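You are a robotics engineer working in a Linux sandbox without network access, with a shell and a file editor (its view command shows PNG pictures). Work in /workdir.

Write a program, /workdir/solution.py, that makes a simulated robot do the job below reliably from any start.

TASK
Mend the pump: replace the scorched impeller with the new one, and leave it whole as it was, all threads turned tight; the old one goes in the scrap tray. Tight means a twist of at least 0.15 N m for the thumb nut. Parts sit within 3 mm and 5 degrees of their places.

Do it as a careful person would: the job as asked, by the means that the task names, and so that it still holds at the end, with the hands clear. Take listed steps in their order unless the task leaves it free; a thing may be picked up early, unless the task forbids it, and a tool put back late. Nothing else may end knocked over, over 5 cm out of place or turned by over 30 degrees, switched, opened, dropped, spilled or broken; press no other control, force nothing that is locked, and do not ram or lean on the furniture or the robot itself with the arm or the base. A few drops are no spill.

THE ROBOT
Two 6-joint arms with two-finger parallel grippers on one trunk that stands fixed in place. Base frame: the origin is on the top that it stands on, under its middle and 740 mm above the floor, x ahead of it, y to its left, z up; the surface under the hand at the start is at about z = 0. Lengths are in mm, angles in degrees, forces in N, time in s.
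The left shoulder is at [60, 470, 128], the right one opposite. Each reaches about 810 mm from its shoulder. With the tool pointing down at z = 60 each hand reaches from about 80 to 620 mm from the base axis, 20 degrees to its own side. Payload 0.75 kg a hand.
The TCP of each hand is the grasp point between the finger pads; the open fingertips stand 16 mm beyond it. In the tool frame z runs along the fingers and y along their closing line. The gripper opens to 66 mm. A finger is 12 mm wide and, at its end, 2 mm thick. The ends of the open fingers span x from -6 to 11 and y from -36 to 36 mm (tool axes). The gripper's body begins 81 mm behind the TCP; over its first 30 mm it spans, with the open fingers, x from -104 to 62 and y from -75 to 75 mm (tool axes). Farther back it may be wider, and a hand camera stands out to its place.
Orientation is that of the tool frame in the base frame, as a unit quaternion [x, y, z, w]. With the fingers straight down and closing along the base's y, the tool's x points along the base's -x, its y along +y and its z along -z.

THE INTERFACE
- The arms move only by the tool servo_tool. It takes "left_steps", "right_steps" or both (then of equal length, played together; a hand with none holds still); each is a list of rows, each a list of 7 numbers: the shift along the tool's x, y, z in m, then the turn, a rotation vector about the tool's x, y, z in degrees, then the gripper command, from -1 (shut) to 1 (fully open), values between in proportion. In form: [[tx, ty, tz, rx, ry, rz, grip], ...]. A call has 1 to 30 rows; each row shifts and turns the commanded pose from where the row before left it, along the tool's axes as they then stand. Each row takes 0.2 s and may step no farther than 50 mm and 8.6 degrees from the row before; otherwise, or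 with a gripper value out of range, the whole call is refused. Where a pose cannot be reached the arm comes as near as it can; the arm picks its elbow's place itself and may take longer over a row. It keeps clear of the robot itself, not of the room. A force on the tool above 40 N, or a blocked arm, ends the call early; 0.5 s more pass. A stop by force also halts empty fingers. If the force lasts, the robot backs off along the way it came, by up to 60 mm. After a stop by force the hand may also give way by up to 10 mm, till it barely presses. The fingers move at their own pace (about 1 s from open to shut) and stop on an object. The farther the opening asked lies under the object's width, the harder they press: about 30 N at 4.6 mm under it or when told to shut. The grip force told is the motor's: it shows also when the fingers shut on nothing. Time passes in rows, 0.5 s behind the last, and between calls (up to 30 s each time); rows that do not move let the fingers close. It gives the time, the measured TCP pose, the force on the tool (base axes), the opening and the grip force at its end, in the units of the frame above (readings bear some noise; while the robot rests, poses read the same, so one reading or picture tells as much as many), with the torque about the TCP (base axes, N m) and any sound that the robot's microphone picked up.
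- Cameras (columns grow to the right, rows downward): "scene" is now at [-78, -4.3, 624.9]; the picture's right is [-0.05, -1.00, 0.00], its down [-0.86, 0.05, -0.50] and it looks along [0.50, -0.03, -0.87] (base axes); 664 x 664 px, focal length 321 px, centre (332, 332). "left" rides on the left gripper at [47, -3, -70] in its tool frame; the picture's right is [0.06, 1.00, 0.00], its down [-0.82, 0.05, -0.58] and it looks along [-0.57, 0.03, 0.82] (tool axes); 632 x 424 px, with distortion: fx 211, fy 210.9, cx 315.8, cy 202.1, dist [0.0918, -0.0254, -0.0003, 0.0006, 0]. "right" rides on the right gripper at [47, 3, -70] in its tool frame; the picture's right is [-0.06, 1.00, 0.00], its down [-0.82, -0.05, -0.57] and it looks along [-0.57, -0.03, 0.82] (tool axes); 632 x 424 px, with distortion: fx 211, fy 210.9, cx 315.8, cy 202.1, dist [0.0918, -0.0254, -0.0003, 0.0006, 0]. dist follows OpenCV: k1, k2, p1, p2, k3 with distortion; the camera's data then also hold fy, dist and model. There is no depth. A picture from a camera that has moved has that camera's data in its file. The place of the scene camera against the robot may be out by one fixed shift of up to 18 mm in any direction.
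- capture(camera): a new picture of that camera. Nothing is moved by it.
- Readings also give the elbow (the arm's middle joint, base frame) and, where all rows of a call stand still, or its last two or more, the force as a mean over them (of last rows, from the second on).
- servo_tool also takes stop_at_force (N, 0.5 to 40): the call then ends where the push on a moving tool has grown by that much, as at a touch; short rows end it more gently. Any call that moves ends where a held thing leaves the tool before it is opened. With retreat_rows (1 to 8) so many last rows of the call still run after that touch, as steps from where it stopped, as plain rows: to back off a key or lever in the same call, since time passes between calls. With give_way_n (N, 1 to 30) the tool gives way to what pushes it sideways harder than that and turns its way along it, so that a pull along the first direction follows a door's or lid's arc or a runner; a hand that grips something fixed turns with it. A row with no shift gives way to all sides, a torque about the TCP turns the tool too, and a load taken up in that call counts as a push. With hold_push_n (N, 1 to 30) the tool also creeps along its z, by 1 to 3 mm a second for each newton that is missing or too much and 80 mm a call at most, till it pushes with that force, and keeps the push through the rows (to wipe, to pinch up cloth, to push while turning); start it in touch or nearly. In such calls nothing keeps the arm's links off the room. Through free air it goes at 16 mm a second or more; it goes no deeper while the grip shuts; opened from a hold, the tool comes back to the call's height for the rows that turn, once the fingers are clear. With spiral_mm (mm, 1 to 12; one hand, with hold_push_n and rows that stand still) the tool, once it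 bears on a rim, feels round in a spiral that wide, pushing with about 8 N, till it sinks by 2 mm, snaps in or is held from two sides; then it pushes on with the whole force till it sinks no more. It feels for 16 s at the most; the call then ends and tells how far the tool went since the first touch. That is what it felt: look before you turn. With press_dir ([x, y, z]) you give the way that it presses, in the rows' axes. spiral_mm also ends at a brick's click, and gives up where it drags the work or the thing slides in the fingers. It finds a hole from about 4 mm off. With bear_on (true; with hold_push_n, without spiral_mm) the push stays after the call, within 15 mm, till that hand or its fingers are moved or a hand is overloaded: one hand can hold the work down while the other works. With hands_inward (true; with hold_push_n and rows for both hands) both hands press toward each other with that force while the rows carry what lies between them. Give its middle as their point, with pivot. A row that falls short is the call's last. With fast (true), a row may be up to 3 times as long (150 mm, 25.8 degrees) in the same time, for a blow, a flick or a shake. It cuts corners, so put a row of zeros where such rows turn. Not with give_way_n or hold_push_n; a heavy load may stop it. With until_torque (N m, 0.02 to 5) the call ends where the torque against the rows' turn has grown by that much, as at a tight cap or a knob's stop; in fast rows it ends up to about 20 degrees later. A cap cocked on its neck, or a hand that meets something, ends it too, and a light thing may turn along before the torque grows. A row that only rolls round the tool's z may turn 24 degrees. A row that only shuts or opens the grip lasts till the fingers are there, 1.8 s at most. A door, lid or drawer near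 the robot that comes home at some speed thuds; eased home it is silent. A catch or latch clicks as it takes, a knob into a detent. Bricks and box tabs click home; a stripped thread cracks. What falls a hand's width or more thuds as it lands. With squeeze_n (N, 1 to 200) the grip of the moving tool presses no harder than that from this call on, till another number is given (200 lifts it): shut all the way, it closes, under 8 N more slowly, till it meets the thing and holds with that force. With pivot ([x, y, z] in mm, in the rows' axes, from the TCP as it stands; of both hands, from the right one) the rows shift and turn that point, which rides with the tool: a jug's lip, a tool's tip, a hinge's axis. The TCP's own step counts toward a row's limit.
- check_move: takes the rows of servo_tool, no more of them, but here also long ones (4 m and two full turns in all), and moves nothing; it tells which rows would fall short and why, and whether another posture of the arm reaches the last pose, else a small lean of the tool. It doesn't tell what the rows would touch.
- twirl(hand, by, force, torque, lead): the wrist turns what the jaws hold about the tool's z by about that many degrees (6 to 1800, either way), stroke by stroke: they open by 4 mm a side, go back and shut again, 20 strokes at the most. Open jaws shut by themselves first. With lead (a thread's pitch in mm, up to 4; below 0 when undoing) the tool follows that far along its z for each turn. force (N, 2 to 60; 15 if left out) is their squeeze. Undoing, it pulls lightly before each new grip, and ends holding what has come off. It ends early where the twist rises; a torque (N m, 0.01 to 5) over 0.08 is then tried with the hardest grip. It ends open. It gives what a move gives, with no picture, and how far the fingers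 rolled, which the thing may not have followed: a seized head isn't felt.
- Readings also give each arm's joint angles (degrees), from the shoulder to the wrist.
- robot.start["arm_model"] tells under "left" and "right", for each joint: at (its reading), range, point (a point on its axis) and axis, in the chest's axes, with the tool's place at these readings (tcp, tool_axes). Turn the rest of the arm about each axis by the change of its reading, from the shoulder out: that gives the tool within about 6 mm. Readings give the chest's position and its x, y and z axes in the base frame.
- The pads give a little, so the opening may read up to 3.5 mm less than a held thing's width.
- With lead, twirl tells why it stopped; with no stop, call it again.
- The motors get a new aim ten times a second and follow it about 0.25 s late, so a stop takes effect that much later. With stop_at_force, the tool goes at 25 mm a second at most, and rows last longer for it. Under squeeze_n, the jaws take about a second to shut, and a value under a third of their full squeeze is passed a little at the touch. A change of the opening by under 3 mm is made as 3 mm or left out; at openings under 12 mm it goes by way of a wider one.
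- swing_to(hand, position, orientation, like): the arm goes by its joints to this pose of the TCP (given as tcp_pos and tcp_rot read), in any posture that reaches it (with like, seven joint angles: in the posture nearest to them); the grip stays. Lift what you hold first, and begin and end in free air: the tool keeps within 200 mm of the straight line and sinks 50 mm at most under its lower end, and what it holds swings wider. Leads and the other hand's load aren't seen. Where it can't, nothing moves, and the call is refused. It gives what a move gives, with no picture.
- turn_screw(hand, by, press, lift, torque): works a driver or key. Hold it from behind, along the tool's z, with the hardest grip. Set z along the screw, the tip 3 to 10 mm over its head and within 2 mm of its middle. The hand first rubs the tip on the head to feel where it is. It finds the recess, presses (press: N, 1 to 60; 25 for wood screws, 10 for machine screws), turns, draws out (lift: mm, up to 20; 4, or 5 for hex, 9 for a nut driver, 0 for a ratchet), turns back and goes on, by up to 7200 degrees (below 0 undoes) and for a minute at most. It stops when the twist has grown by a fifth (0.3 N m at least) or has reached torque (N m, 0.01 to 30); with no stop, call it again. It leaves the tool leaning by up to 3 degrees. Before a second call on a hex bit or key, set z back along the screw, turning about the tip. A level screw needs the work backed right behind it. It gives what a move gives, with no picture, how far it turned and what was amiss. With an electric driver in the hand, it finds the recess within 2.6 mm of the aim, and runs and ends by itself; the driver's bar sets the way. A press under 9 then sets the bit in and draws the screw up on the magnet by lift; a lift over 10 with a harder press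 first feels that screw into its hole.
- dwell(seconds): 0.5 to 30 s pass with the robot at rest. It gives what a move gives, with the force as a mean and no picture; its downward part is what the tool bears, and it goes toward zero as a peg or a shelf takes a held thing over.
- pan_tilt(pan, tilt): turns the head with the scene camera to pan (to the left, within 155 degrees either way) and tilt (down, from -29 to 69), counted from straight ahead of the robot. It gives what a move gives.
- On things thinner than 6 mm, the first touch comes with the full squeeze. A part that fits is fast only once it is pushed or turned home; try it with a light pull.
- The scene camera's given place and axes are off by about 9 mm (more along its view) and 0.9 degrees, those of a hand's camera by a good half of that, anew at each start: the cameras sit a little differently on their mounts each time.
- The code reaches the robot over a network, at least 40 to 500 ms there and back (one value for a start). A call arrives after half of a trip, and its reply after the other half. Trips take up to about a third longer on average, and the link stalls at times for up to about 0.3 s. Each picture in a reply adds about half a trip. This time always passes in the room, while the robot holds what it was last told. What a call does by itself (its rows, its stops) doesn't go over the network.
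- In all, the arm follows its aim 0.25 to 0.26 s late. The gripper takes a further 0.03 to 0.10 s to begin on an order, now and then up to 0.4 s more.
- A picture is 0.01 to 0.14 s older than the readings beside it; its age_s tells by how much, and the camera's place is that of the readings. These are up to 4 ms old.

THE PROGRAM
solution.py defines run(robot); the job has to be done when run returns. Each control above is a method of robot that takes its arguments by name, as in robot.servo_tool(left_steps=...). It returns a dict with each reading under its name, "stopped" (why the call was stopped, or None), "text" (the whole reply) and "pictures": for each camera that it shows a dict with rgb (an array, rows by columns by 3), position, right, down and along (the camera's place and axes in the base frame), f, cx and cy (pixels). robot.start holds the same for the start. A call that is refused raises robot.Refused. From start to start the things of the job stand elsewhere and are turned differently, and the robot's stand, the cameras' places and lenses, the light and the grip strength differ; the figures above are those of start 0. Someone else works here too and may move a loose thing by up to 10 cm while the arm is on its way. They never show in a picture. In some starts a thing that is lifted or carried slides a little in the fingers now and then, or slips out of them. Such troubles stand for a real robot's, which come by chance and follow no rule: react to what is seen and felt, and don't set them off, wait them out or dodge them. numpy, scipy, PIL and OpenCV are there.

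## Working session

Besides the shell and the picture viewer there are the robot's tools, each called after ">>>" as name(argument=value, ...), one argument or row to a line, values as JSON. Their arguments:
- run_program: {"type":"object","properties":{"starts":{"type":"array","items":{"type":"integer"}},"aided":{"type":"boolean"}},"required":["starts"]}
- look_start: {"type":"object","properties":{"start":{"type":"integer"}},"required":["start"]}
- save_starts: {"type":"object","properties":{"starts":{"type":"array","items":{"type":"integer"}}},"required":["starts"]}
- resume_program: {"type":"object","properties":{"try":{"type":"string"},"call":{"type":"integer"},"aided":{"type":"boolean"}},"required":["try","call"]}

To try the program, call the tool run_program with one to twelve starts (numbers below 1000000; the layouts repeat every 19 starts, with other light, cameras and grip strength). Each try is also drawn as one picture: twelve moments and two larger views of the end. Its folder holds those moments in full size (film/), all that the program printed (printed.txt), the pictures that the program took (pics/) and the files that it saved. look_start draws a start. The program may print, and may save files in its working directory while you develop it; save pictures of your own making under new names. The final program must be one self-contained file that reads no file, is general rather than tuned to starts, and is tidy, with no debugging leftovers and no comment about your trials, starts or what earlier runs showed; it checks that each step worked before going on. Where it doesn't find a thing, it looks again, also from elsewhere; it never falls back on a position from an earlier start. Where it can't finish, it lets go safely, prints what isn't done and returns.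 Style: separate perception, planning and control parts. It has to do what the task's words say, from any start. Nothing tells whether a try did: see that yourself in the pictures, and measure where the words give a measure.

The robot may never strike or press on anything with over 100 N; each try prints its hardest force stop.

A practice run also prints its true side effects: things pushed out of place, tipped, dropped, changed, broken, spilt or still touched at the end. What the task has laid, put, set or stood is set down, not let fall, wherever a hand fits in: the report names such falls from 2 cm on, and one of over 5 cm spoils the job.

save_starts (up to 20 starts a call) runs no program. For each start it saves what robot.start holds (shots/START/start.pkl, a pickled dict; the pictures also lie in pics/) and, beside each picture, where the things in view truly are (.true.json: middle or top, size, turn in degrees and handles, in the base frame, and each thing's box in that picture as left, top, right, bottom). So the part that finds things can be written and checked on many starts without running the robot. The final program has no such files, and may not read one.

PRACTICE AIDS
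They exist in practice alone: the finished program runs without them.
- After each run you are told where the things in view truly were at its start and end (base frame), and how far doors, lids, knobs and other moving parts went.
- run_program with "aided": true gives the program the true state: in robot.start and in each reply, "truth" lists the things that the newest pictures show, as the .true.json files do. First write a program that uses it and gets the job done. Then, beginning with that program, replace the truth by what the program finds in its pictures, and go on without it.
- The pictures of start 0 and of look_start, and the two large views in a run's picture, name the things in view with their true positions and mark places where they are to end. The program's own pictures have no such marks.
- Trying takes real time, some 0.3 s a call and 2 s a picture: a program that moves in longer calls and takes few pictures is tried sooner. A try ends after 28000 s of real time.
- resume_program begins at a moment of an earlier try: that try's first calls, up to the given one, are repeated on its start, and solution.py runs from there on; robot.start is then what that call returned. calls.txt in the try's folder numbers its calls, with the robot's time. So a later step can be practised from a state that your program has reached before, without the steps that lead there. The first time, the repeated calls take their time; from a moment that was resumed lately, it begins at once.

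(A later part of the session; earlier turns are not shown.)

```bash
cd /workdir; cat src/1_geometry.py src/2_models.py
```

```text
"""Mends the pump.

The three thumb nuts and the housing come off and are parked on the mat, the scorched impeller goes
into the scrap tray, the new one is pushed onto the shaft, and housing and nuts go back on.

The scene camera tells roughly where things are. For all close work, edge models of the parts are
fitted to the hand camera's pictures, and the pump is the reference that corrects the arms' readings.
Lengths are in mm and angles in degrees; a pose is a 4 x 4 matrix.
"""
import contextlib
import itertools
from dataclasses import dataclass, field
from typing import NamedTuple

import cv2
import numpy as np
from scipy.spatial import cKDTree
from scipy.spatial.transform import Rotation


class Trouble(Exception):
    """The job cannot be finished."""


class Mishap(Trouble):
    """A step went wrong, but may be tried again."""


class Slip(Mishap):
    """A thing has left the fingers."""

    def __init__(self, thing):
        super().__init__(f'the {thing.part.name} slipped out of the fingers')
        self.thing = thing


class PumpLost(Mishap):
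    """The pump is not seen where it stood."""


# ======================================================================================== geometry

def rot(v):
    return cv2.Rodrigues(np.asarray(v, float))[0]


def rotvec(R):
    return Rotation.from_matrix(R).as_rotvec()


def make(R, p):
    T = np.eye(4)
    T[:3, :3], T[:3, 3] = R, p
    return T


def at(x=0., y=0., z=0., yaw=0.):
    return make(rot([0, 0, np.radians(yaw)]), [x, y, z])


def inv(T):
    return make(T[:3, :3].T, -T[:3, :3].T @ T[:3, 3])


def apply(T, points):
    return np.asarray(points) @ T[:3, :3].T + T[:3, 3]


def unit(v):
    return np.asarray(v, float) / np.linalg.norm(v, axis=-1, keepdims=True)


def beyond(values, limit):
    """By how much each value exceeds the limit, either way."""
    return values - np.clip(values, -limit, limit)


def shifted(T, d):
    return make(T[:3, :3], T[:3, 3] + d)


def raised(T, height):
    return shifted(T, [0, 0, height])


def backed(T, distance):
    """The tool drawn back along its fingers."""
    return T @ at(z=-distance)


def pitched(angle):
    return make(rot([0, np.radians(angle), 0]), 0)


def nudged(T, x, centre):
    """T shifted by x[:3] and turned about centre by x[3:] (radians), all in its own frame."""
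    R = rot(x[3:])
    return T @ make(R, centre - R @ centre + x[:3])


def offset(A, B):
    """The shift and the turn that lead from pose A to pose B, in the outer frame's axes."""
    return np.r_[B[:3, 3] - A[:3, 3], np.degrees(rotvec(B[:3, :3] @ A[:3, :3].T))]


def within(error, tolerance):
    """Whether an offset keeps to a tolerance: sideways, in height, in tilt and in yaw."""
    sizes = np.hypot(*error[:2]), abs(error[2]), np.hypot(*error[3:5]), abs(error[5])
    return bool(np.all(np.less(sizes, tolerance)))


def apart(A, B):
    return float(np.hypot(*(A[:2, 3] - B[:2, 3])))


def yaw_of(T):
    return float(np.degrees(np.arctan2(T[1, 0] - T[0, 1], T[0, 0] + T[1, 1])))


def tilt_of(T):
    return float(np.degrees(np.arccos(np.clip(T[2, 2], -1, 1))))


def skew_of(grip):
    """By how much a grip (or a hold) differs from one that comes straight down on a thing."""
    return 180 - tilt_of(grip)


def upright(T):
    return at(*T[:3, 3], yaw_of(T))


def between(A, B, step, turn):
    """Poses on the straight way from A to B, at most step mm and turn degrees apart."""
    r, d = rotvec(A[:3, :3].T @ B[:3, :3]), B[:3, 3] - A[:3, 3]
    n = int(np.ceil(max(np.linalg.norm(d) / step, np.degrees(np.linalg.norm(r)) / turn, 1)))
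    return [make(A[:3, :3] @ rot(r * i / n), A[:3, 3] + d * i / n) for i in range(1, n + 1)]


def circle(radius, n, span=(0, 360)):
    a = np.radians(span[0] + (span[1] - span[0]) * (np.arange(n) + .5) / n)
    return radius * np.column_stack([np.cos(a), np.sin(a), 0 * a])


def rectangle(x, y, half_x, half_y):
    return np.array([[-1, -1], [1, -1], [1, 1], [-1, 1]]) * [half_x, half_y] + [x, y]


# ============================================================================= models of the things

class Shape:
    """A rigid thing: convex solids, which hide what lies behind them, and the edges to look for.

    Of a solid, the edges named are looked for: t for top, b for bottom, s for a cylinder's sides
    and o for its outline, which runs along the top on the far side and along the bottom on the near side.
    """

    def __init__(self):
        self.cylinders, self.prisms, self.hulls, self.flanks = [], [], [], []
        self.points, self.tangents, self.backs = np.zeros((3, 0, 3))

    def _add_edges(self, points, tangents, backs):
        """An edge counts only for an eye on the side that its back points to."""
        self.points = np.vstack([self.points, points])
        self.tangents = np.vstack([self.tangents, tangents])
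        self.backs = np.vstack([self.backs, backs])

    def _add_rim(self, points, tangents, drop):
        """A counter-clockwise edge, or the outline of a wall that drops from it."""
        inward = np.cross([0, 0, drop], tangents)
        self._add_edges(points, tangents, inward)
        if drop:
            self._add_edges(points - [0, 0, drop], tangents, -inward)

    def ring(self, centre, radius, n, span=(0, 360), drop=0):
        spokes = circle(1, n, span)
        self._add_rim(centre + radius * spokes, np.cross([0, 0, 1], spokes), drop)

    def line(self, a, b, n, drop=0):
        way = np.subtract(b, a)
        self._add_rim(a + np.outer((np.arange(n) + .5) / n, way), np.tile(unit(way), (n, 1)), drop)

    def cylinder(self, xy, radius, z0, z1, edges='', n=20, n_side=6):
        self.cylinders.append((inv(at(*xy)), radius, z0, z1))
        self.hulls.append(np.vstack([circle(radius, 16) + [*xy, z] for z in (z0, z1)]))
        for edge, z, drop in (('t', z1, 0), ('b', z0, 0), ('o', z1, z1 - z0)):
            if edge in edges:
                self.ring([*xy, z], radius, n, drop=drop)
        if 's' in edges:
            self.flanks.append((at(*xy), radius, np.linspace(z0, z1, n_side + 2)[1:-1]))

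    def prism(self, corners, z0, z1, edges='', n=20):
        """The corners run counter-clockwise."""
        a = np.array(corners, float)
        b = np.roll(a, -1, 0)
        normals = unit(np.cross(np.column_stack([b - a, np.zeros(len(a))]), [0, 0, 1]))
        self.prisms.append((np.vstack([normals, [0, 0, 1], [0, 0, -1]]),
                            np.r_[(normals[:, :2] * a).sum(1), z1, -z0]))
        self.hulls.append(np.array([[*p, z] for p in a for z in (z0, z1)]))
        if 't' in edges:
            for p, q in zip(a, b):
                self.line([*p, z1], [*q, z1], n)

    def join(self, other, T, edges=True):
        R = T[:3, :3]
        self.cylinders += [(F @ inv(T), *size) for F, *size in other.cylinders]
        self.prisms += [(N @ R.T, d + N @ R.T @ T[:3, 3]) for N, d in other.prisms]
        self.hulls += [apply(T, hull) for hull in other.hulls]
        if edges:
            self.flanks += [(T @ F, *size) for F, *size in other.flanks]
            self._add_edges(apply(T, other.points), other.tangents @ R.T, other.backs @ R.T)
        return self

    def hides(self, points, eye, skin=.25):
        """Which of the points lie behind a solid, seen from the eye."""
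        hidden = np.zeros(len(points), bool)
        for F, radius, z0, z1 in self.cylinders:
            p = apply(F, points)
            d = apply(F, eye) - p + 1e-9
            a, b = (d[:, :2] ** 2).sum(1), (p[:, :2] * d[:, :2]).sum(1)
            square = b * b - a * ((p[:, :2] ** 2).sum(1) - (radius - skin) ** 2)
            root = np.sqrt(np.maximum(square, 0))
            s0, s1 = (z0 + skin - p[:, 2]) / d[:, 2], (z1 - skin - p[:, 2]) / d[:, 2]
            enter = np.maximum(np.maximum((-b - root) / a, np.minimum(s0, s1)), 0)
            leave = np.minimum(np.minimum((-b + root) / a, np.maximum(s0, s1)), 1)
            hidden |= (square > 0) & (enter < leave)
        for N, d in self.prisms:
            rate = (eye - points) @ N.T + 1e-9
            s = (d - skin - points @ N.T) / rate
            enter = np.maximum(np.where(rate < 0, s, 0).max(1), 0)
            hidden |= enter < np.minimum(np.where(rate > 0, s, 1).min(1), 1)
        return hidden

    def edges(self, eye):
        """Points and tangents of the edges in sight from the eye."""
        counted = ((eye - self.points) * self.backs).sum(1) >= 0
        points, tangents = [self.points[counted]], [self.tangents[counted]]
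        for F, radius, heights in self.flanks:
            x, y, _ = apply(inv(F), eye)
            spread = np.arccos(radius / max(np.hypot(x, y), radius))
            for a in np.arctan2(y, x) + np.array([spread, -spread]):
                points.append(apply(F, [[radius * np.cos(a), radius * np.sin(a), z] for z in heights]))
                tangents.append(np.tile(F[:3, 2], (len(heights), 1)))
        points, tangents = np.vstack(points), np.vstack(tangents)
        seen = ~self.hides(points, eye)
        return points[seen], tangents[seen]


MAT_Z = 11.             # the top of the green mat, on which everything stands
TIP = 16.               # the fingertips lie this far beyond the TCP
PAD = np.array([3.5, 0, TIP - 4.5])     # between the ends of the pads, in the tool's frame
STUD_ANGLES = (0, 115, -115)
STUDS = [48 * np.array([np.cos(a), np.sin(a)]) for a in np.radians(STUD_ANGLES)]
STUD_TOP = 123.
THREAD_LENGTH = 4.8     # a nut this far over its seat is off the thread


def motor_shape():
    """The motor on its plate. The origin lies on the table, under the shaft."""
    s, thickness, lobe, body = Shape(), 6, 8.8, 35.9
    s.prism(rectangle(0, 0, 54.5, 69.35), MAT_Z, 24.4, 't', n=24)
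    s.prism(rectangle(0, 0, 24, 30), 20, 55)
    s.prism(rectangle(0, -44, 20, 16), 20, 58)
    corners = []
    for i in range(3):
        a, b, c = (STUDS[k % 3] for k in (i - 1, i, i + 1))
        normals = [unit([d[1], -d[0]]) for d in (b - a, c - b)]
        first, last = (np.degrees(np.arctan2(n[1], n[0])) for n in normals)
        s.ring([*b, 85], lobe, 8, (first, first + (last - first) % 360), thickness)
        for stretch in ((0, .22), (.78, 1)):
            s.line(*([*(b + (c - b) * t + lobe * normals[1]), 85] for t in stretch), 7, thickness)
        s.ring([0, 0, 85], body, 9, (last - 18, last + 18), thickness)
        corners += [b + lobe * n for n in (normals[0], unit(sum(normals)), normals[1])]
        s.cylinder(b, 2.44, 85, 119, 's', n_side=10)
        s.cylinder(b, 1.47, 119, STUD_TOP, 't', n=8)
    s.prism(corners, 85 - thickness, 85)
    s.cylinder([0, 0], body, 85 - thickness, 85)
    s.cylinder([0, 0], 27.75, 85, 88.26, 't', n=44)
    return s


def housing_shape():
    s = Shape()
    for stud, angle in zip(STUDS, STUD_ANGLES):
        s.cylinder(stud, 7.56, 0, 26.2, 'ts')
        s.ring([*stud, 26.2], 3.08, 12)
        s.prism(apply(at(yaw=angle), np.pad(rectangle(36, 0, 6, 2), ((0, 0), (0, 1))))[:, :2], 0, 24)
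    s.cylinder([0, 0], 32.6, 0, 3, 'b', n=60)
    s.cylinder([0, 0], 31, 3, 26.4, 'ts', n=60)
    s.cylinder([0, 0], 12.77, 26, 51, 's')
    s.cylinder([0, 0], 12.98, 51, 56.24, 't', n=36)
    s.ring([0, 0, 56.24], 9.83, 30)
    outlet = Shape()
    outlet.cylinder([0, 0], 9.49, 26, 62, 's', n_side=14)
    outlet.cylinder([0, 0], 10, 62, 68)
    return s.join(outlet, make(rot([0, -np.pi / 2, 0]), [0, 0, 12.75]))


def nut_shape():
    s = Shape()
    s.cylinder([0, 0], 11.37, 4.3, 14, 'tbs', n=36, n_side=3)
    s.cylinder([0, 0], 7, 0, 4.3, 'bs', n=22, n_side=2)
    for z in (0, 14):
        s.ring([0, 0, z], 2.7, 12)
    return s


def impeller_shape():
    s, vane = Shape(), Shape()
    s.cylinder([0, 0], 22.03, 0, 2.5, 'o', n=48)
    s.cylinder([0, 0], 7.4, 0, 15.8, 't', n=24)
    s.cylinder([0, 0], 6.31, 0, 17, 't')
    vane.prism(rectangle(13.72, 0, 7.72, 1.2), 0, 11.9)
    for y in (-1.2, 1.2):
        vane.line([8, y, 11.9], [20.5, y, 11.9], 6)
    for yaw in range(0, 360, 90):
        s.join(vane, at(yaw=yaw))
    return s


def tray_shape():
    s = Shape()
    for k in (1, -1):
        s.line([-50, 47.5 * k, 28], [50, 47.5 * k, 28], 20)
        s.line([60 * k, -38, 28], [60 * k, 38, 28], 16)
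    s.hulls.append(np.array([[*p, 28] for p in rectangle(0, 0, 60, 47.5)]))
    return s


def finger_shape(gap):
    """The fingers as the hand camera sees them, in the tool's frame."""
    s = Shape()
    corners = np.array([[8.42, 2.06, TIP], [8.42, -.1, TIP], [-1.34, -.1, TIP],
                        [-17.82, 4.56, -30], [13.76, 13.14, -10]]) + [0, gap / 2, 0]
    for side in (1, -1):
        c = corners * [1, side, 1]
        s.line(c[1], c[2], 6)
        s.line(c[0], c[4], 20)
        s.line(c[2], c[3], 30)
        s.hulls.append(c)
    return s


@dataclass(frozen=True, eq=False)
class Part:
    """A kind of loose thing. Its frame lies in the middle of its foot, z up."""
    name: str
    shape: Shape
    colour: str
    radius: float
    height: float
    middle: float           # the height of what the cameras mostly see of it
    area: float             # of what they see, in square mm
    symmetry: int           # it looks the same after a turn by this angle
    plumb: float            # a measured lean below this angle is put down to noise
    grips: tuple = ()       # the yaws of the tool at which it can be gripped
    hold: float = 0         # the height of the fingertips when they grip it
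    gap: float = 0          # the fingers' gap on it
    opening: float = 0      # and around it
    entry: float = 0        # it first meets the pump this far over its seat
    falls: tuple = ()       # the tilts at which it may lie after a fall, each with a turn about its axis

    @property
    def centre(self):
        return np.array([0, 0, self.middle])

    @property
    def hull(self):
        return np.vstack(self.shape.hulls)

    def laid(self, T, level=MAT_Z):
        """T raised or lowered till the part lies on the level."""
        return raised(T, level - apply(T, self.hull)[:, 2].min())

    def stood(self, T):
        """T made upright about the part's centre."""
        return at(*(apply(T, self.centre) - self.centre), yaw_of(T))


NUT = Part('thumb nut', nut_shape(), 'brass', 11.4, 14, 11, 480, 15, 11,
           tuple(range(0, 360, 15)), hold=4.8, gap=21.3, opening=32, entry=12, falls=((90, 0), (180, 0)))
NUT_FLIP = at(z=18.3) @ pitched(180)    # turns a nut over, leaving its knurled part in place
HOUSING = Part('housing', housing_shape(), 'white', 62, 56, 26, 4500, 360, 0,
               (0, 25, -25), hold=30, gap=23.8, opening=42, entry=38)
NEW_IMPELLER, OLD_IMPELLER = (
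    Part(name, impeller_shape(), colour, 22, 17, 6, 1500, 90, 5,
         (0, 90, 180, 270), hold=1.5, gap=42.3, opening=52, entry=14,
         falls=((92, 0), (122, 45), (153, 45), (162, 0), (180, 0)))
    for name, colour in (('new impeller', 'blue'), ('scorched impeller', 'brown')))
TRAY = Part('scrap tray', tray_shape(), 'red', 70, 28, 20, 11400, 180, 20)
TRAY_FLOOR = 4.

MOTOR = motor_shape()
MOTOR_CENTRE = np.array([0, 0, 100.])
IMPELLER_SEAT, HOUSING_SEAT = at(z=89.3), at(z=85)
NUT_SEATS = [at(*stud, 111, angle) for stud, angle in zip(STUDS, STUD_ANGLES)]
```

```bash
cd /workdir; cat src/5_planning.py
```

```text
# ======================================================================================== planning

FALLEN = 35             # a thing that leans by more has fallen over
TOUCH = 2.5             # N beyond the arm's friction


@dataclass(eq=False)
class Thing:
    """A loose thing: on its seat in the pump's frame, or else last seen at pose."""
    part: Part
    seat: np.ndarray = None
    pose: np.ndarray = None


class Block(NamedTuple):
    """An obstacle: a rectangle, widened by a radius, that reaches up to a top."""
    pose: np.ndarray
    top: float
    radius: float = 0
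    half: tuple = (0, 0)

    def distances(self, points):
        out = abs(apply(inv(upright(self.pose)), points)[:, :2]) - self.half
        return np.hypot(*np.maximum(out, 0).T) + np.minimum(out.max(1), 0) - self.radius


@dataclass
class World:
    """What is known of the bench."""
    pump: np.ndarray = None
    mat: np.ndarray = None
    mat_half: np.ndarray = None
    clutter: np.ndarray = None      # points of the mat's level that are better kept away from
    nuts: list = field(default_factory=lambda: [Thing(NUT, seat) for seat in NUT_SEATS])
    housing: Thing = field(default_factory=lambda: Thing(HOUSING, HOUSING_SEAT))
    old: Thing = field(default_factory=lambda: Thing(OLD_IMPELLER, IMPELLER_SEAT))
    new: Thing = field(default_factory=lambda: Thing(NEW_IMPELLER))
    tray: Thing = field(default_factory=lambda: Thing(TRAY))

    @property
    def things(self):
        return [*self.nuts, self.housing, self.old, self.new, self.tray]

    def pose_of(self, thing):
        return thing.pose if thing.seat is None else self.pump @ thing.seat

    def inset(self, point):
        """How far the point lies inside the mat."""
        return (self.mat_half - abs(apply(inv(self.mat), point)[:2])).min()

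    def from_clutter(self, points):
        return cKDTree(self.clutter).query(points[..., :2])[0]

    def avoid(self, points):
        self.clutter = np.vstack([self.clutter, points[..., :2]])

    def pump_shape(self, unsure=None):
        """The motor with all that sits on it; the edges of the unsure thing are left out."""
        shape = Shape().join(MOTOR, at())
        for thing in self.things:
            if thing.seat is not None:
                shape.join(thing.part.shape, thing.seat, edges=thing is not unsure)
        return shape

    def blocks(self, *ignored):
        blocks = [Block(self.pump, 25, half=(55, 70)), Block(self.pump @ at(y=-30), 58, half=(24, 30)),
                  Block(self.pump, 89, 36), *(Block(self.pump @ at(*stud), STUD_TOP, 9) for stud in STUDS)]
        for thing in self.things:
            pose = self.pose_of(thing)
            if pose is None or thing in ignored:
                continue
            top = apply(pose, thing.part.hull)[:, 2].max()
            if thing.part is HOUSING:
                blocks += [Block(pose, top, 14), Block(pose, top - 29, 56),
                           Block(pose @ at(x=-50), top - 32, half=(18, 10))]
            elif thing.part is TRAY:
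                blocks.append(Block(pose, top, half=(60, 48)))
            else:
                blocks.append(Block(thing.part.stood(pose), top, thing.part.radius))
        return blocks

    def landing(self, thing):
        """Where a thing comes down if it falls straight from its pose."""
        place = thing.part.stood(thing.pose)
        tops = [block.top for block in self.blocks(thing) if block.distances(place[None, :3, 3])[0] < 0]
        return at(*place[:2, 3], min(max(tops, default=MAT_Z), place[2, 3]))

    def walls(self):
        """What the hand must keep off: the robot's mast and the leaflet that leans back behind the mat."""
        return [Block(at(), 2000, 45),
                *(Block(self.mat @ at(x=self.mat_half[0] + 114 + .7 * low), top, half=(100, 900))
                  for low, top in ((0, 60), (60, 120), (120, 2000)))]

    def within_bounds(self, point):
        """Whether a loose thing may lie here: on the mat or near it, but not behind it."""
        return self.inset(point) > -130 and apply(inv(self.mat), point)[0] < self.mat_half[0] + 10

    def in_tray(self, thing):
        return thing.pose is not None and self.tray.pose is not None and bool(
            np.all(abs(apply(inv(self.tray.pose), thing.pose[:3, 3])[:2]) < (42, 30)))


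def tool_at(height, yaw):
    """The tool pointing down, with its fingertips at this height."""
    return at(z=height + TIP, yaw=yaw) @ np.diag([-1., 1, -1, 1])


def fingertips(gap):
    return np.array([[PAD[0], side * (gap / 2 + 1), TIP] for side in (1, -1)])


def gripper_points(gap):
    """Points on the outside of the gripper, in the tool's frame."""
    points = []
    for back in range(0, 97, 8):
        widths = np.clip([-2.5 - .38 * back, PAD[0], 9.5 + .25 * back], -28, 28)
        sides = np.outer((1, -1), (gap / 2, gap / 2 + min(2 + .43 * back, 27))).ravel()
        points += itertools.product(widths, sides, [TIP - back])
    points += itertools.product((-25, 0, 25), np.linspace(-77, 77, 11), [-80])
    points += itertools.product((38, 50, 62), (-10, 10), [-72])
    points += itertools.product(np.linspace(-115, -45, 6), (-30, -10, 10, 30), (-100, -150))
    return np.vstack([points, circle(45, 12) + [0, 0, -200]])


def hand_points(hand):
    points = gripper_points(hand.gap)
    if hand.load:
        points = np.vstack([points, apply(hand.hold, hand.load.part.hull)])
    return points


def clearance(points, blocks):
    return min(np.maximum(block.distances(points), points[:, 2] - block.top).min() for block in blocks)


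def lift_needed(points, blocks, margin=18, floor=40):
    lifts = [floor - points[:, 2].min()]
    for block in blocks:
        over = block.distances(points) < margin + 6
        if over.any():
            lifts.append(block.top + margin - points[over, 2].min())
    return max(lifts)


def plan_way(hand, goal, blocks):
    """Poses that lead to the goal over all blocks, and no higher than that takes."""
    poses, points = [hand.pose, *hand.route(goal)], hand_points(hand)
    lowest = min(hand.pose[2, 3], goal[2, 3])
    heights = np.array([max(lowest, T[2, 3] + lift_needed(apply(T, points), blocks)) for T in poses])
    heights[[0, -1]] = np.maximum(heights[[0, -1]], [hand.pose[2, 3], goal[2, 3]])
    steps = np.arange(len(poses))
    heights = (heights - 22 * abs(steps[:, None] - steps)).max(1)
    way = [raised(T, z - T[2, 3]) for T, z in zip(poses, heights)]
    rise = between(hand.pose, way[0], 12, 7) if heights[0] > hand.pose[2, 3] + 1 else []
    drop = between(way[-1], goal, 12, 7) if heights[-1] > goal[2, 3] + 1 else []
    return rise + way[1:] + drop


def over_mat(tool, gap):
    """How far the hand keeps off the mat, even if it leans a few degrees more than is known."""
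    points = gripper_points(gap)
    return (apply(tool, points)[:, 2] - MAT_Z - .13 * (TIP - points[:, 2])).min()


def pick_pose(hand, world, options, points, blocks, lift, extra_costs=None):
    """Of the tool's poses, the one to take: within reach, clear of all blocks and with little roll.

    It has to be within reach when drawn back by lift, too. Gives its index, or None.
    """
    def cost(i):
        T = options[i]
        room = min(clearance(apply(backed(T, h), points), blocks + walls) for h in (0, lift))
        extra = 0 if extra_costs is None else extra_costs[i]
        return 30 * max(0, 18 - room) + hand.roll_to(T) / 3 + 3 * max(0, 25 - hand.spare(T)[5]) + extra

    walls = world.walls()
    usable = [i for i, T in enumerate(options)
              if hand.reaches(T, backed(T, lift)) and clearance(apply(T, points), walls) > 0]
    return min(usable, key=cost, default=None)


def hover_lift(part):
    """How far over its grip the hand stands to look at a part."""
    return part.height - part.hold + 32


def most_level(pose, grips):
    """Those grips in which the fingers close most nearly on a level line."""
    slopes = np.array([abs((pose @ grip)[2, 1]) for grip in grips])
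    return list(itertools.compress(grips, slopes < slopes.min() + .1))


def fallen_grips(part, pose):
    """Grips across the waist of a part that has fallen over, with the fingers clear of the mat."""
    lying, grips = part.laid(pose), []
    for grip in most_level(pose, [at(z=part.hold + 4, yaw=yaw) @ pitched(pitch) @ at(*-PAD)
                                  for yaw in range(0, 360, 15) for pitch in range(0, 360, 10)]):
        rise = max(0, 1.5 - over_mat(lying @ grip, part.opening))
        if rise < 4.5:
            grips.append(inv(lying) @ raised(lying @ grip, rise))
    return grips


def grip_cost(part, grip):
    """Grips from straight above are best; on the housing with the camera over the outlet, where two studs show."""
    return 4 * skew_of(grip) + (400 * (1 + np.cos(np.arctan2(grip[1, 0], grip[0, 0]))) if part is HOUSING else 0)


def plan_grip(hand, world, thing):
    """The tool's pose in the thing's frame for gripping it, or None."""
    part, pose = thing.part, world.pose_of(thing)
    if tilt_of(pose) > FALLEN:
        grips = fallen_grips(part, pose)
    else:
        grips = most_level(pose, [tool_at(part.hold, yaw) for yaw in part.grips])
    tools, costs, blocks = [pose @ grip for grip in grips], [grip_cost(part, grip) for grip in grips], []
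    if grips and thing.seat is None:
        room = world.from_clutter(np.array([apply(T, fingertips(part.opening)) for T in tools])).min(1)
        costs, blocks = costs + 10 * np.maximum(0, 18 - room), world.blocks(thing)
    best = pick_pose(hand, world, tools, gripper_points(part.opening), blocks, hover_lift(part), costs)
    return None if best is None else grips[best]


def plan_put(hand, world, places, blocks):
    """Of the places for the hand's load, the one to take, or None."""
    part = hand.load.part
    best = pick_pose(hand, world, [T @ inv(hand.hold) for T in places], gripper_points(part.opening), blocks, 60)
    return None if best is None else places[best]


def plan_set_down(hand, world, spot, blocks):
    """How to put the load on a spot of the mat: upright, or as nearly so as the hand can turn it. Or None."""
    part, grip = hand.load.part, inv(hand.hold)
    for lean in np.arange(0, max(skew_of(grip), 1), 5):
        leaning = part.laid(make(rot(np.radians(lean) * unit(np.cross([0, 0, 1], grip[:3, 2]) + 1e-9)), 0), 0)
        if skew_of(grip) < FALLEN or over_mat(spot @ leaning @ grip, part.opening) > -1:
            place = plan_put(hand, world, [T @ leaning for T in turns_of(spot, 30)], blocks)
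            if place is not None:
                return place
    return None


def giving_way(force, limit=3):
    """The shift that eases a sideways force."""
    return .3 * beyond(force[:2], limit)


def plan_push(part, miss, force, home):
    """The next shift and turn of a load on its way down to a seat, which it misses by this offset.

    Where it bears on a rim it is kept there lightly and drawn across the middle, till it drops in.
    """
    bears = force[2] > TOUCH
    if miss[2] < part.entry - 5:
        sideways = giving_way(force)
    else:
        sideways = .4 * beyond(force[:2], 5) - (unit(miss[:2]) if bears else .5 * miss[:2])
    if bears and not home:
        down = np.clip(.4 * (2.5 * TOUCH - force[2]), -2, 1.5)
    else:
        down = 1 if -1 < miss[2] - part.entry < 4 and np.hypot(*miss[:2]) > .8 else 3
    return [*sideways, -down], -.3 * beyond(miss[3:], .5)


def turns_of(pose, step):
    return [pose @ at(yaw=yaw) for yaw in range(0, 360, step)]


def ease(hand, poses):
    """How easily the hand gets to the poses of its TCP, pointing down: the least joint reserve."""
    return min(hand.spare(make(tool_at(0, 0)[:3, :3], T[:3, 3]))[:5].min() for T in poses)


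def plan_parking(world, thing, hands):
    """A free spot on the mat, near the pump and within easy reach of all these hands. Or None.

    Nuts leave the best spot for the housing free.
    """
    part, blocks = thing.part, world.blocks(thing)
    if part is NUT and world.housing.seat is not None:
        reserved = plan_parking(world, world.housing, hands)
        blocks += [] if reserved is None else [Block(reserved, 0, HOUSING.radius)]
    grid = np.mgrid[-world.mat_half[0]:world.mat_half[0]:10, -world.mat_half[1]:world.mat_half[1]:10]
    spots = apply(world.mat, np.pad(grid.reshape(2, -1).T, ((0, 0), (0, 1))))
    for hand in hands:
        spots = spots[np.hypot(*(spots - hand.arm.points[0])[:, :2].T) < hand.arm.span]
    inset = np.array([world.inset(spot) for spot in spots]) - part.radius
    room = np.min([block.distances(spots) for block in blocks], 0) - part.radius
    tidy = world.from_clutter(spots) - part.radius
    from_pump = np.hypot(*(spots - world.pump[:3, 3])[:, :2].T)
    wishes = (inset, 40), (room, 42), (tidy, 25), (from_pump, 150)
    cost = from_pump + 20 * sum(np.maximum(0, wanted - value) for value, wanted in wishes)
    for margin, reserve in ((0, 20), (0, 10), (-.25 * part.radius, 10)):
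        for i in np.argsort(cost):
            spot = at(*spots[i])
            tools = [raised(spot, part.hold + TIP + h) for h in (0, 70)]
            if min(inset[i], room[i] - 10, tidy[i] - 4) > margin and all(ease(h, tools) > reserve for h in hands):
                return spot
    return None
```

```bash
cd /workdir; cat src/3_perception.py
```

```text
# ====================================================================================== perception

MAT_TINT = np.array([.75, 1, .89])      # the mat's colour in white light
COLOURS = {
    'green': lambda r, g, b: (r < .88 * g) & (b < 1.03 * g) & (g > 20),
    'blue': lambda r, g, b: (b > 1.25 * g) & (b > 1.6 * r) & (b > 30),
    'red': lambda r, g, b: (r > 1.35 * g) & (b > .82 * g) & (r > 30),
    'brown': lambda r, g, b: (r > 1.33 * g) & (r < 2.2 * g) & (b > .55 * g) & (b < .84 * g) & (r > 25),
    'brass': lambda r, g, b: (r > .98 * g) & (r < 1.45 * g) & (b < np.where(g > 200, .72, .57) * g) & (r > 25),
    'white': lambda r, g, b: (abs(b - g) < .12 * g) & (abs(r - g) < .11 * g) & (g > 100),
    'wood': lambda r, g, b: (r > .9 * g) & (r > 1.1 * b) & (r > 50),
}


def balanced(image):
    """The picture without its colour cast, which the mat gives away."""
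    pixels = image[::4, ::4].reshape(-1, 3)
    r, g, b = pixels.T
    mat = pixels[(r < .85 * g) & (b < 1.03 * g) & (g > 30)]
    if len(mat) < 200:
        return image
    return image * (MAT_TINT / np.median(mat / mat[:, 1:2], 0)).astype(np.float32)


class View:
    """A picture with its lens, the camera's pose, and a mask of the pixels to leave out."""

    def __init__(self, picture):
        self.image = balanced(cv2.GaussianBlur(picture['rgb'].astype(np.float32), (0, 0), .6))
        self.focal = np.array([picture['f'], picture.get('fy', picture['f'])])
        self.centre = np.array([picture['cx'], picture['cy']])
        self.dist = np.array(picture.get('dist', np.zeros(5)), float)
        axes = np.column_stack([picture['right'], picture['down'], picture['along']])
        self.pose = make(Rotation.from_matrix(axes).as_matrix(), picture['position'])
        self.hidden = np.zeros(self.image.shape[:2], np.uint8)
        self._edge_maps = None

    @property
    def eye(self):
        return self.pose[:3, 3]

    def depth(self, points):
        return (np.asarray(points) - self.eye) @ self.pose[:3, 2]

    def project(self, points):
        p = apply(inv(self.pose), points)
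        x, y = np.clip(p[..., :2].T / np.maximum(p[..., 2], 1), -1.9, 1.9)
        k1, k2, p1, p2, k3 = self.dist
        r2 = x * x + y * y
        s = np.minimum(r2, 3.2)
        k = 1 + s * (k1 + s * (k2 + s * k3))
        u = x * k + 2 * p1 * x * y + p2 * (r2 + 2 * x * x)
        v = y * k + p1 * (r2 + 2 * y * y) + 2 * p2 * x * y
        return np.stack([u, v], -1) * self.focal + self.centre

    def rays(self, pixels):
        K = np.array([[self.focal[0], 0, self.centre[0]], [0, self.focal[1], self.centre[1]], [0, 0, 1]])
        xy = cv2.undistortPoints(np.asarray(pixels, float).reshape(-1, 1, 2), K, self.dist)[:, 0]
        return unit(np.column_stack([xy, np.ones(len(xy))])) @ self.pose[:3, :3].T

    def on_level(self, pixels, z):
        """Where the pixels' rays meet the level z."""
        rays = self.rays(pixels)
        return self.eye + rays * ((z - self.eye[2]) / np.minimum(rays[:, 2], -.05))[:, None]

    def shows(self, pixels, margin=3):
        size = np.array(self.hidden.shape[::-1])
        inside = ((pixels > margin) & (pixels < size - 1 - margin)).all(1)
        u, v = np.where(inside[:, None], np.rint(pixels), 0).astype(int).T
        return inside & (self.hidden[v, u] == 0)

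    def sample(self, pixels):
        u, v = np.moveaxis(np.asarray(pixels, np.float32), -1, 0).copy()
        return cv2.remap(self.image, u, v, cv2.INTER_LINEAR, borderMode=cv2.BORDER_REPLICATE)

    def mask(self, colour):
        return (COLOURS[colour](*np.moveaxis(self.image, -1, 0)) & (self.hidden == 0)).astype(np.uint8)

    def _hide(self, polygon):
        polygon = [np.rint(polygon).astype(np.int32)]
        cv2.fillPoly(self.hidden, polygon, 1)
        cv2.polylines(self.hidden, polygon, True, 1, 4)

    def hide(self, shape, T):
        for hull in shape.hulls:
            self._hide(cv2.convexHull(self.project(apply(T, hull)).astype(np.float32))[:, 0])

    def hide_fingers(self, tool, gap):
        for corners in finger_shape(gap).hulls:
            p = self.project(apply(tool, corners))
            self._hide([*p[:3], p[2] + 600 * unit(p[3] - p[2]), p[0] + 600 * unit(p[4] - p[0])])

    def edge_maps(self, bins=8):
        """For each direction, how clearly an edge with that normal passes near each pixel."""
        if self._edge_maps is None:
            gx, gy = (cv2.Sobel(self.image, cv2.CV_32F, *d, scale=1 / 8) for d in ((1, 0), (0, 1)))
            xx, yy, xy = (gx * gx).sum(2), (gy * gy).sum(2), (gx * gy).sum(2)
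            strength, angle = (xx + yy) / (xx + yy + 100), np.arctan2(2 * xy, xx - yy)
            self._edge_maps = []
            for k in range(bins):
                m = strength * np.maximum(np.cos(angle - 2 * np.pi * k / bins), 0) ** 2
                m = cv2.dilate(m.astype(np.float32), np.ones((2, 2), np.uint8))
                m = cv2.GaussianBlur(m, (0, 0), 1)
                self._edge_maps.append(m - .7 * cv2.blur(m, (15, 15)))
        return self._edge_maps


class Fit(NamedTuple):
    pose: np.ndarray
    share: float    # of the model's edge points that lie on edges of the picture
    count: int

    def holds(self, share, count=12):
        return self.share >= share and self.count >= count


def best_of(fits):
    return max(fits, key=lambda fit: fit.share * fit.count / (fit.count + 10), default=Fit(None, 0, 0))


def outline(view, shape, T):
    """The shape's edge points that the view shows, with their pixels and their normals there."""
    points, tangents = shape.edges(apply(inv(T), view.eye))
    pixels = view.project(apply(T, points))
    along = view.project(apply(T, points + .1 * tangents)) - pixels
    keep = view.shows(pixels) & (np.hypot(*along.T) > .02) & (view.depth(apply(T, points)) > 10)
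    return points[keep], pixels[keep], unit(along[keep])[:, ::-1] * [-1, 1]


def edges_near(view, pixels, normals, reach, count=3, floor=5.):
    """Offsets and strengths of the sharpest changes of colour along each normal."""
    s = np.arange(-reach - 1, reach + 1.01, .5)
    line = pixels[:, None] + s[None, :, None] * normals[:, None]
    along = (normals[:, ::-1] * [1, -1])[:, None]
    strip = sum(view.sample(line + k * along) for k in (-1, 0, 1)) / 3
    slope = np.linalg.norm(strip[:, 2:] - strip[:, :-2], axis=2)
    before, here, after = slope[:, :-2], slope[:, 1:-1], slope[:, 2:]
    peaks = np.where((here >= before) & (here > after) & (here > floor), here, 0)
    offsets = s[2:-2] + .25 * (before - after) / np.minimum(before - 2 * here + after, -1e-6)
    best = np.argsort(-peaks, 1)[:, :count]
    strengths = np.take_along_axis(peaks, best, 1)
    return np.where(strengths > 0, np.take_along_axis(offsets, best, 1), 1e3), strengths


def fit_edges(sights, T, centre, spread, reaches=(5, 3, 2, 1.5), prior=None):
    """Moves pose T till the edges of each (view, shape) lie on those of the picture.

    spread tells how far off the prior (T if left out) may be: sideways, in height, tilt and yaw.
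    reaches tells how many pixels around each edge are searched, round by round.
    """
    prior = T if prior is None else prior
    side, height, tilt, yaw = spread
    stiffness = 1 / np.r_[side, side, height, np.radians([tilt, tilt, yaw])] ** 2
    for reach in reaches:
        seen = [(view, *outline(view, shape, T)) for view, shape in sights]
        seen = [sight for sight in seen if len(sight[1])]
        if sum(len(sight[1]) for sight in seen) < 8:
            return Fit(T, 0, 0)
        pixels, normals = (np.vstack([sight[k] for sight in seen]) for k in (2, 3))
        offsets, strengths = map(np.vstack, zip(*[edges_near(v, p, n, reach) for v, _, p, n in seen]))

        def across(pose):
            moved = np.vstack([view.project(apply(pose, points)) for view, points, *_ in seen])
            return ((moved - pixels) * normals).sum(1)

        J = np.column_stack([across(nudged(T, d, centre)) / d.sum() for d in np.diag([.05] * 3 + [1e-3] * 3)])
        for width in np.geomspace(reach * .6, max(.45, reach * .15), 6):
            gaps = offsets - across(T)[:, None]
            scores = strengths / (strengths + 15) / (1 + (gaps / width) ** 2) ** 2
            chosen = np.arange(len(gaps)), scores.argmax(1)
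            miss, weight = gaps[chosen], scores[chosen] / width ** 2
            back = inv(T) @ prior
            pull = np.r_[apply(back, centre) - centre, rotvec(back[:3, :3])]
            step = np.linalg.solve(J.T @ (J * weight[:, None]) + np.diag(stiffness),
                                   J.T @ (weight * miss) + stiffness * pull)
            T = nudged(T, step, centre)
    hits = abs(miss) < .8
    return Fit(T, float(hits.mean()), int(hits.sum()))


def slide(view, shape, poses, centre, radius, keep=4):
    """Slides each pose's outline over the picture by up to radius pixels; gives the best poses."""
    maps = [np.pad(m, radius) for m in view.edge_maps()]
    size, found = 2 * radius + 1, []
    for T in poses:
        _, pixels, normals = outline(view, shape, T)
        if len(pixels) < 8:
            continue
        bins = np.rint(np.arctan2(normals[:, 1], normals[:, 0]) / np.pi * len(maps)).astype(int) % len(maps)
        score = sum(maps[k][v:v + size, u:u + size] for (u, v), k in zip(np.rint(pixels).astype(int), bins))
        dv, du = np.unravel_index(score.argmax(), score.shape)
        middle = apply(T, centre)
        ray = view.rays(view.project(middle) + [du - radius, dv - radius])[0]
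        moved = view.eye + ray * view.depth(middle) / view.depth(view.eye + ray)
        found.append((score.max() / (len(pixels) + 10), shifted(T, moved - middle)))
    return [T for _, T in sorted(found, key=lambda item: -item[0])[:keep]]


def along_sight(view, T, centre, distances):
    ray = unit(apply(T, centre) - view.eye)
    return [shifted(T, ray * d) for d in distances]


def colour_places(view, part, least=.2):
    """Poses for the part, upright on the mat, wherever a patch of its colour has a likely size."""
    mask = cv2.morphologyEx(view.mask(part.colour), cv2.MORPH_CLOSE, np.ones((3, 3), np.uint8))
    places = []
    for contour in cv2.findContours(mask, cv2.RETR_EXTERNAL, cv2.CHAIN_APPROX_NONE)[0]:
        if len(contour) < 8:
            continue
        rim = view.on_level(contour[:, 0], MAT_Z + part.middle)[:, :2].astype(np.float32)
        middle, (length, width), yaw = cv2.minAreaRect(rim)
        if length < width:
            length, width, yaw = width, length, yaw + 90
        if least < cv2.contourArea(rim) / part.area < 3 and length < 4 * min(width, part.radius):
            places.append(at(*middle, MAT_Z, yaw))
    return places


def find_mat(view):
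    """The pose and the half sizes of the green mat; its x axis points away from the robot."""
    contours = cv2.findContours(view.mask('green'), cv2.RETR_EXTERNAL, cv2.CHAIN_APPROX_NONE)[0]
    if not contours:
        return None
    rim = view.on_level(max(contours, key=cv2.contourArea)[:, 0], MAT_Z)
    middle, size, yaw = cv2.minAreaRect(rim[:, :2].astype(np.float32))
    quarters = round(yaw / 90)
    half = np.roll(size, quarters) / 2
    return (at(*middle, MAT_Z, yaw - 90 * quarters), half) if half.min() > 100 else None


def find_pump(view, shape, is_on_mat):
    """The whole pump in a picture from afar, found by its white housing."""
    fits = []
    for place in colour_places(view, HOUSING):
        top = view.on_level(view.project(apply(place, HOUSING.centre)), HOUSING_SEAT[2, 3] + HOUSING.middle)[0]
        if is_on_mat(top):
            turns = [at(*top[:2], 0, yaw) for yaw in range(0, 360, 10)]
            fits += [fit_edges([(view, shape)], T, MOTOR_CENTRE, (10, 10, 1, 10), (3, 2, 1.5))
                     for T in slide(view, shape, turns, MOTOR_CENTRE, 12, keep=6)]
    return best_of(fits)


def find_pump_near(view, shape, pose):
    """The pump, whole or not, in a picture from afar, up to two hands' widths from a pose."""
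    turns = [pose @ at(x, y, 0, yaw) for x in (-60, 60) for y in (-60, 60) for yaw in range(-48, 49, 8)]
    return best_of(fit_edges([(view, shape)], T, MOTOR_CENTRE, (10, 10, 1, 10), (3, 2, 1.5))
                   for T in slide(view, shape, [pose, *turns], MOTOR_CENTRE, 40, keep=10))


def track_pump(view, shape, pose, leeway=0):
    """The pump near a known pose. With leeway, it is searched for that many pixels around."""
    if not leeway:
        return fit_edges([(view, shape)], pose, MOTOR_CENTRE, (3, 3, .8, 1.5), (6, 4, 2, 1.5))
    turns = [T @ at(yaw=yaw) for T in along_sight(view, pose, MOTOR_CENTRE, range(-24, 25, 8))
             for yaw in (-9, -4.5, 0, 4.5, 9)]
    return best_of(fit_edges([(view, shape)], T, MOTOR_CENTRE, (30, 30, 10, 20), (6, 4, 2, 1.5))
                   for T in slide(view, shape, turns, MOTOR_CENTRE, leeway))


def track_part(view, part, pose, spread, leeway=0):
    """A part near a known pose. With leeway, it is also searched for that many pixels around."""
    seeds = [pose]
    if leeway:
        seeds += slide(view, part.shape, along_sight(view, pose, part.centre, (-6, 0, 6)), part.centre, leeway, 2)
    return best_of(fit_edges([(view, part.shape)], T, part.centre, spread) for T in seeds)


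def levelled(view, part, fit):
    """The fit made upright, unless the part clearly leans."""
    if fit.count and tilt_of(fit.pose) < part.plumb:
        return track_part(view, part, part.stood(fit.pose), (5, 5, .3, 5))
    return fit


def fallen_poses(view, part, place):
    """The ways in which the part may lie on the mat after a fall, in the line of sight to the place."""
    pixel, poses = view.project(apply(place, part.centre)), []
    for (tilt, spin), yaw in itertools.product(part.falls, range(0, 360, 15)):
        T = part.laid(at(yaw=yaw) @ pitched(tilt) @ at(yaw=spin))
        middle = apply(T, part.centre)
        poses.append(shifted(T, view.on_level(pixel, middle[2])[0] - middle))
    return poses


def which_way_up(view, pose):
    """The fit of a nut that stands on one of its faces. Upside down, its boss shows as a ring on top."""
    fit = track_part(view, NUT, NUT.stood(pose if tilt_of(pose) < 90 else pose @ NUT_FLIP), (10, 10, 1, 15))
    boss = Shape()
    boss.ring([0, 0, NUT.height], 7, 32)
    _, pixels, normals = outline(view, boss, fit.pose)
    if len(pixels) < 8:
        return fit
    strengths = edges_near(view, pixels, normals, 2 * view.focal[0] / view.depth(pose[:3, 3]), floor=0)[1][:, 0]
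    if np.percentile(strengths, 75) > 2.5 + .04 * np.median(view.sample(pixels[None]).sum(2)):
        return track_part(view, NUT, fit.pose @ NUT_FLIP, (10, 10, 1, 15))
    return fit


def find_part(view, part, place):
    """A part near a place, however it lies. It is taken to stand upright unless another pose fits clearly better."""
    def best_fit(poses, tilt, keep):
        return best_of(fit_edges([(view, part.shape)], T, part.centre, (10, 10, tilt, 15), (6, 5, 4, 3, 2, 1.5))
                       for T in slide(view, part.shape, poses, part.centre, 30, keep))

    places = along_sight(view, place, part.centre, (-6, 2, 10))
    best = best_fit([T @ at(yaw=yaw) for T in places for yaw in range(0, part.symmetry, 6)], 1, 6)
    if part is not NUT and best.count and not best.holds(.82):
        turns = [at(yaw=yaw_of(inv(place) @ best.pose) + yaw) for yaw in (-12, -6, 0, 6, 12)]
        leans = np.vstack([circle(np.radians(angle), n) for angle, n in ((3, 4), (8, 6), (16, 8), (28, 10))])
        leaning = best_fit([nudged(T @ turn, np.r_[0, 0, 0, lean], part.centre)
                            for T in places[:2] for turn in turns for lean in leans], 12, 6)
        if leaning.count and leaning.count > best.count * (1 + tilt_of(leaning.pose) / 100):
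            best = leaning
    if not best.holds(.92):
        fallen = best_fit(fallen_poses(view, part, place), 8, 16)
        if fallen.count * fallen.share > 1.15 * best.count * best.share:
            best = fallen
    if part is NUT and best.count and abs(tilt_of(best.pose) - 90) > 45:
        return which_way_up(view, best.pose)
    return levelled(view, part, best)


def colour_share(view, part, pose):
    """How much of the part's outline, as far as it is in sight, is filled with its colour."""
    inside = np.zeros_like(view.hidden)
    for hull in part.shape.hulls:
        cv2.fillConvexPoly(inside, cv2.convexHull(np.rint(view.project(apply(pose, hull))).astype(np.int32)), 1)
    inside &= view.hidden == 0
    return (inside & view.mask(part.colour)).sum() / max(inside.sum(), 1)


def clutter(view):
    """Points of the mat's level where the picture shows wood: pegs, rails and the bench."""
    return view.on_level(np.argwhere(view.mask('wood'))[:, ::-1], MAT_Z)[:, :2]


def find_fingers(sights):
    """Where the fingers truly are, in the frame of the tool as read; sights are (view, gap)."""
    sights = [(view, finger_shape(gap)) for view, gap in sights]
    (view, shape), tips, told = sights[-1], np.array([0, 0, 10.]), np.eye(4)
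    seeds = slide(view, shape, along_sight(view, told, tips, range(-16, 21, 2)), tips, 35)
    return best_of(fit_edges(sights, T, view.eye, (6, 6, .4, .4), (4, 3, 2), told) for T in seeds)
```

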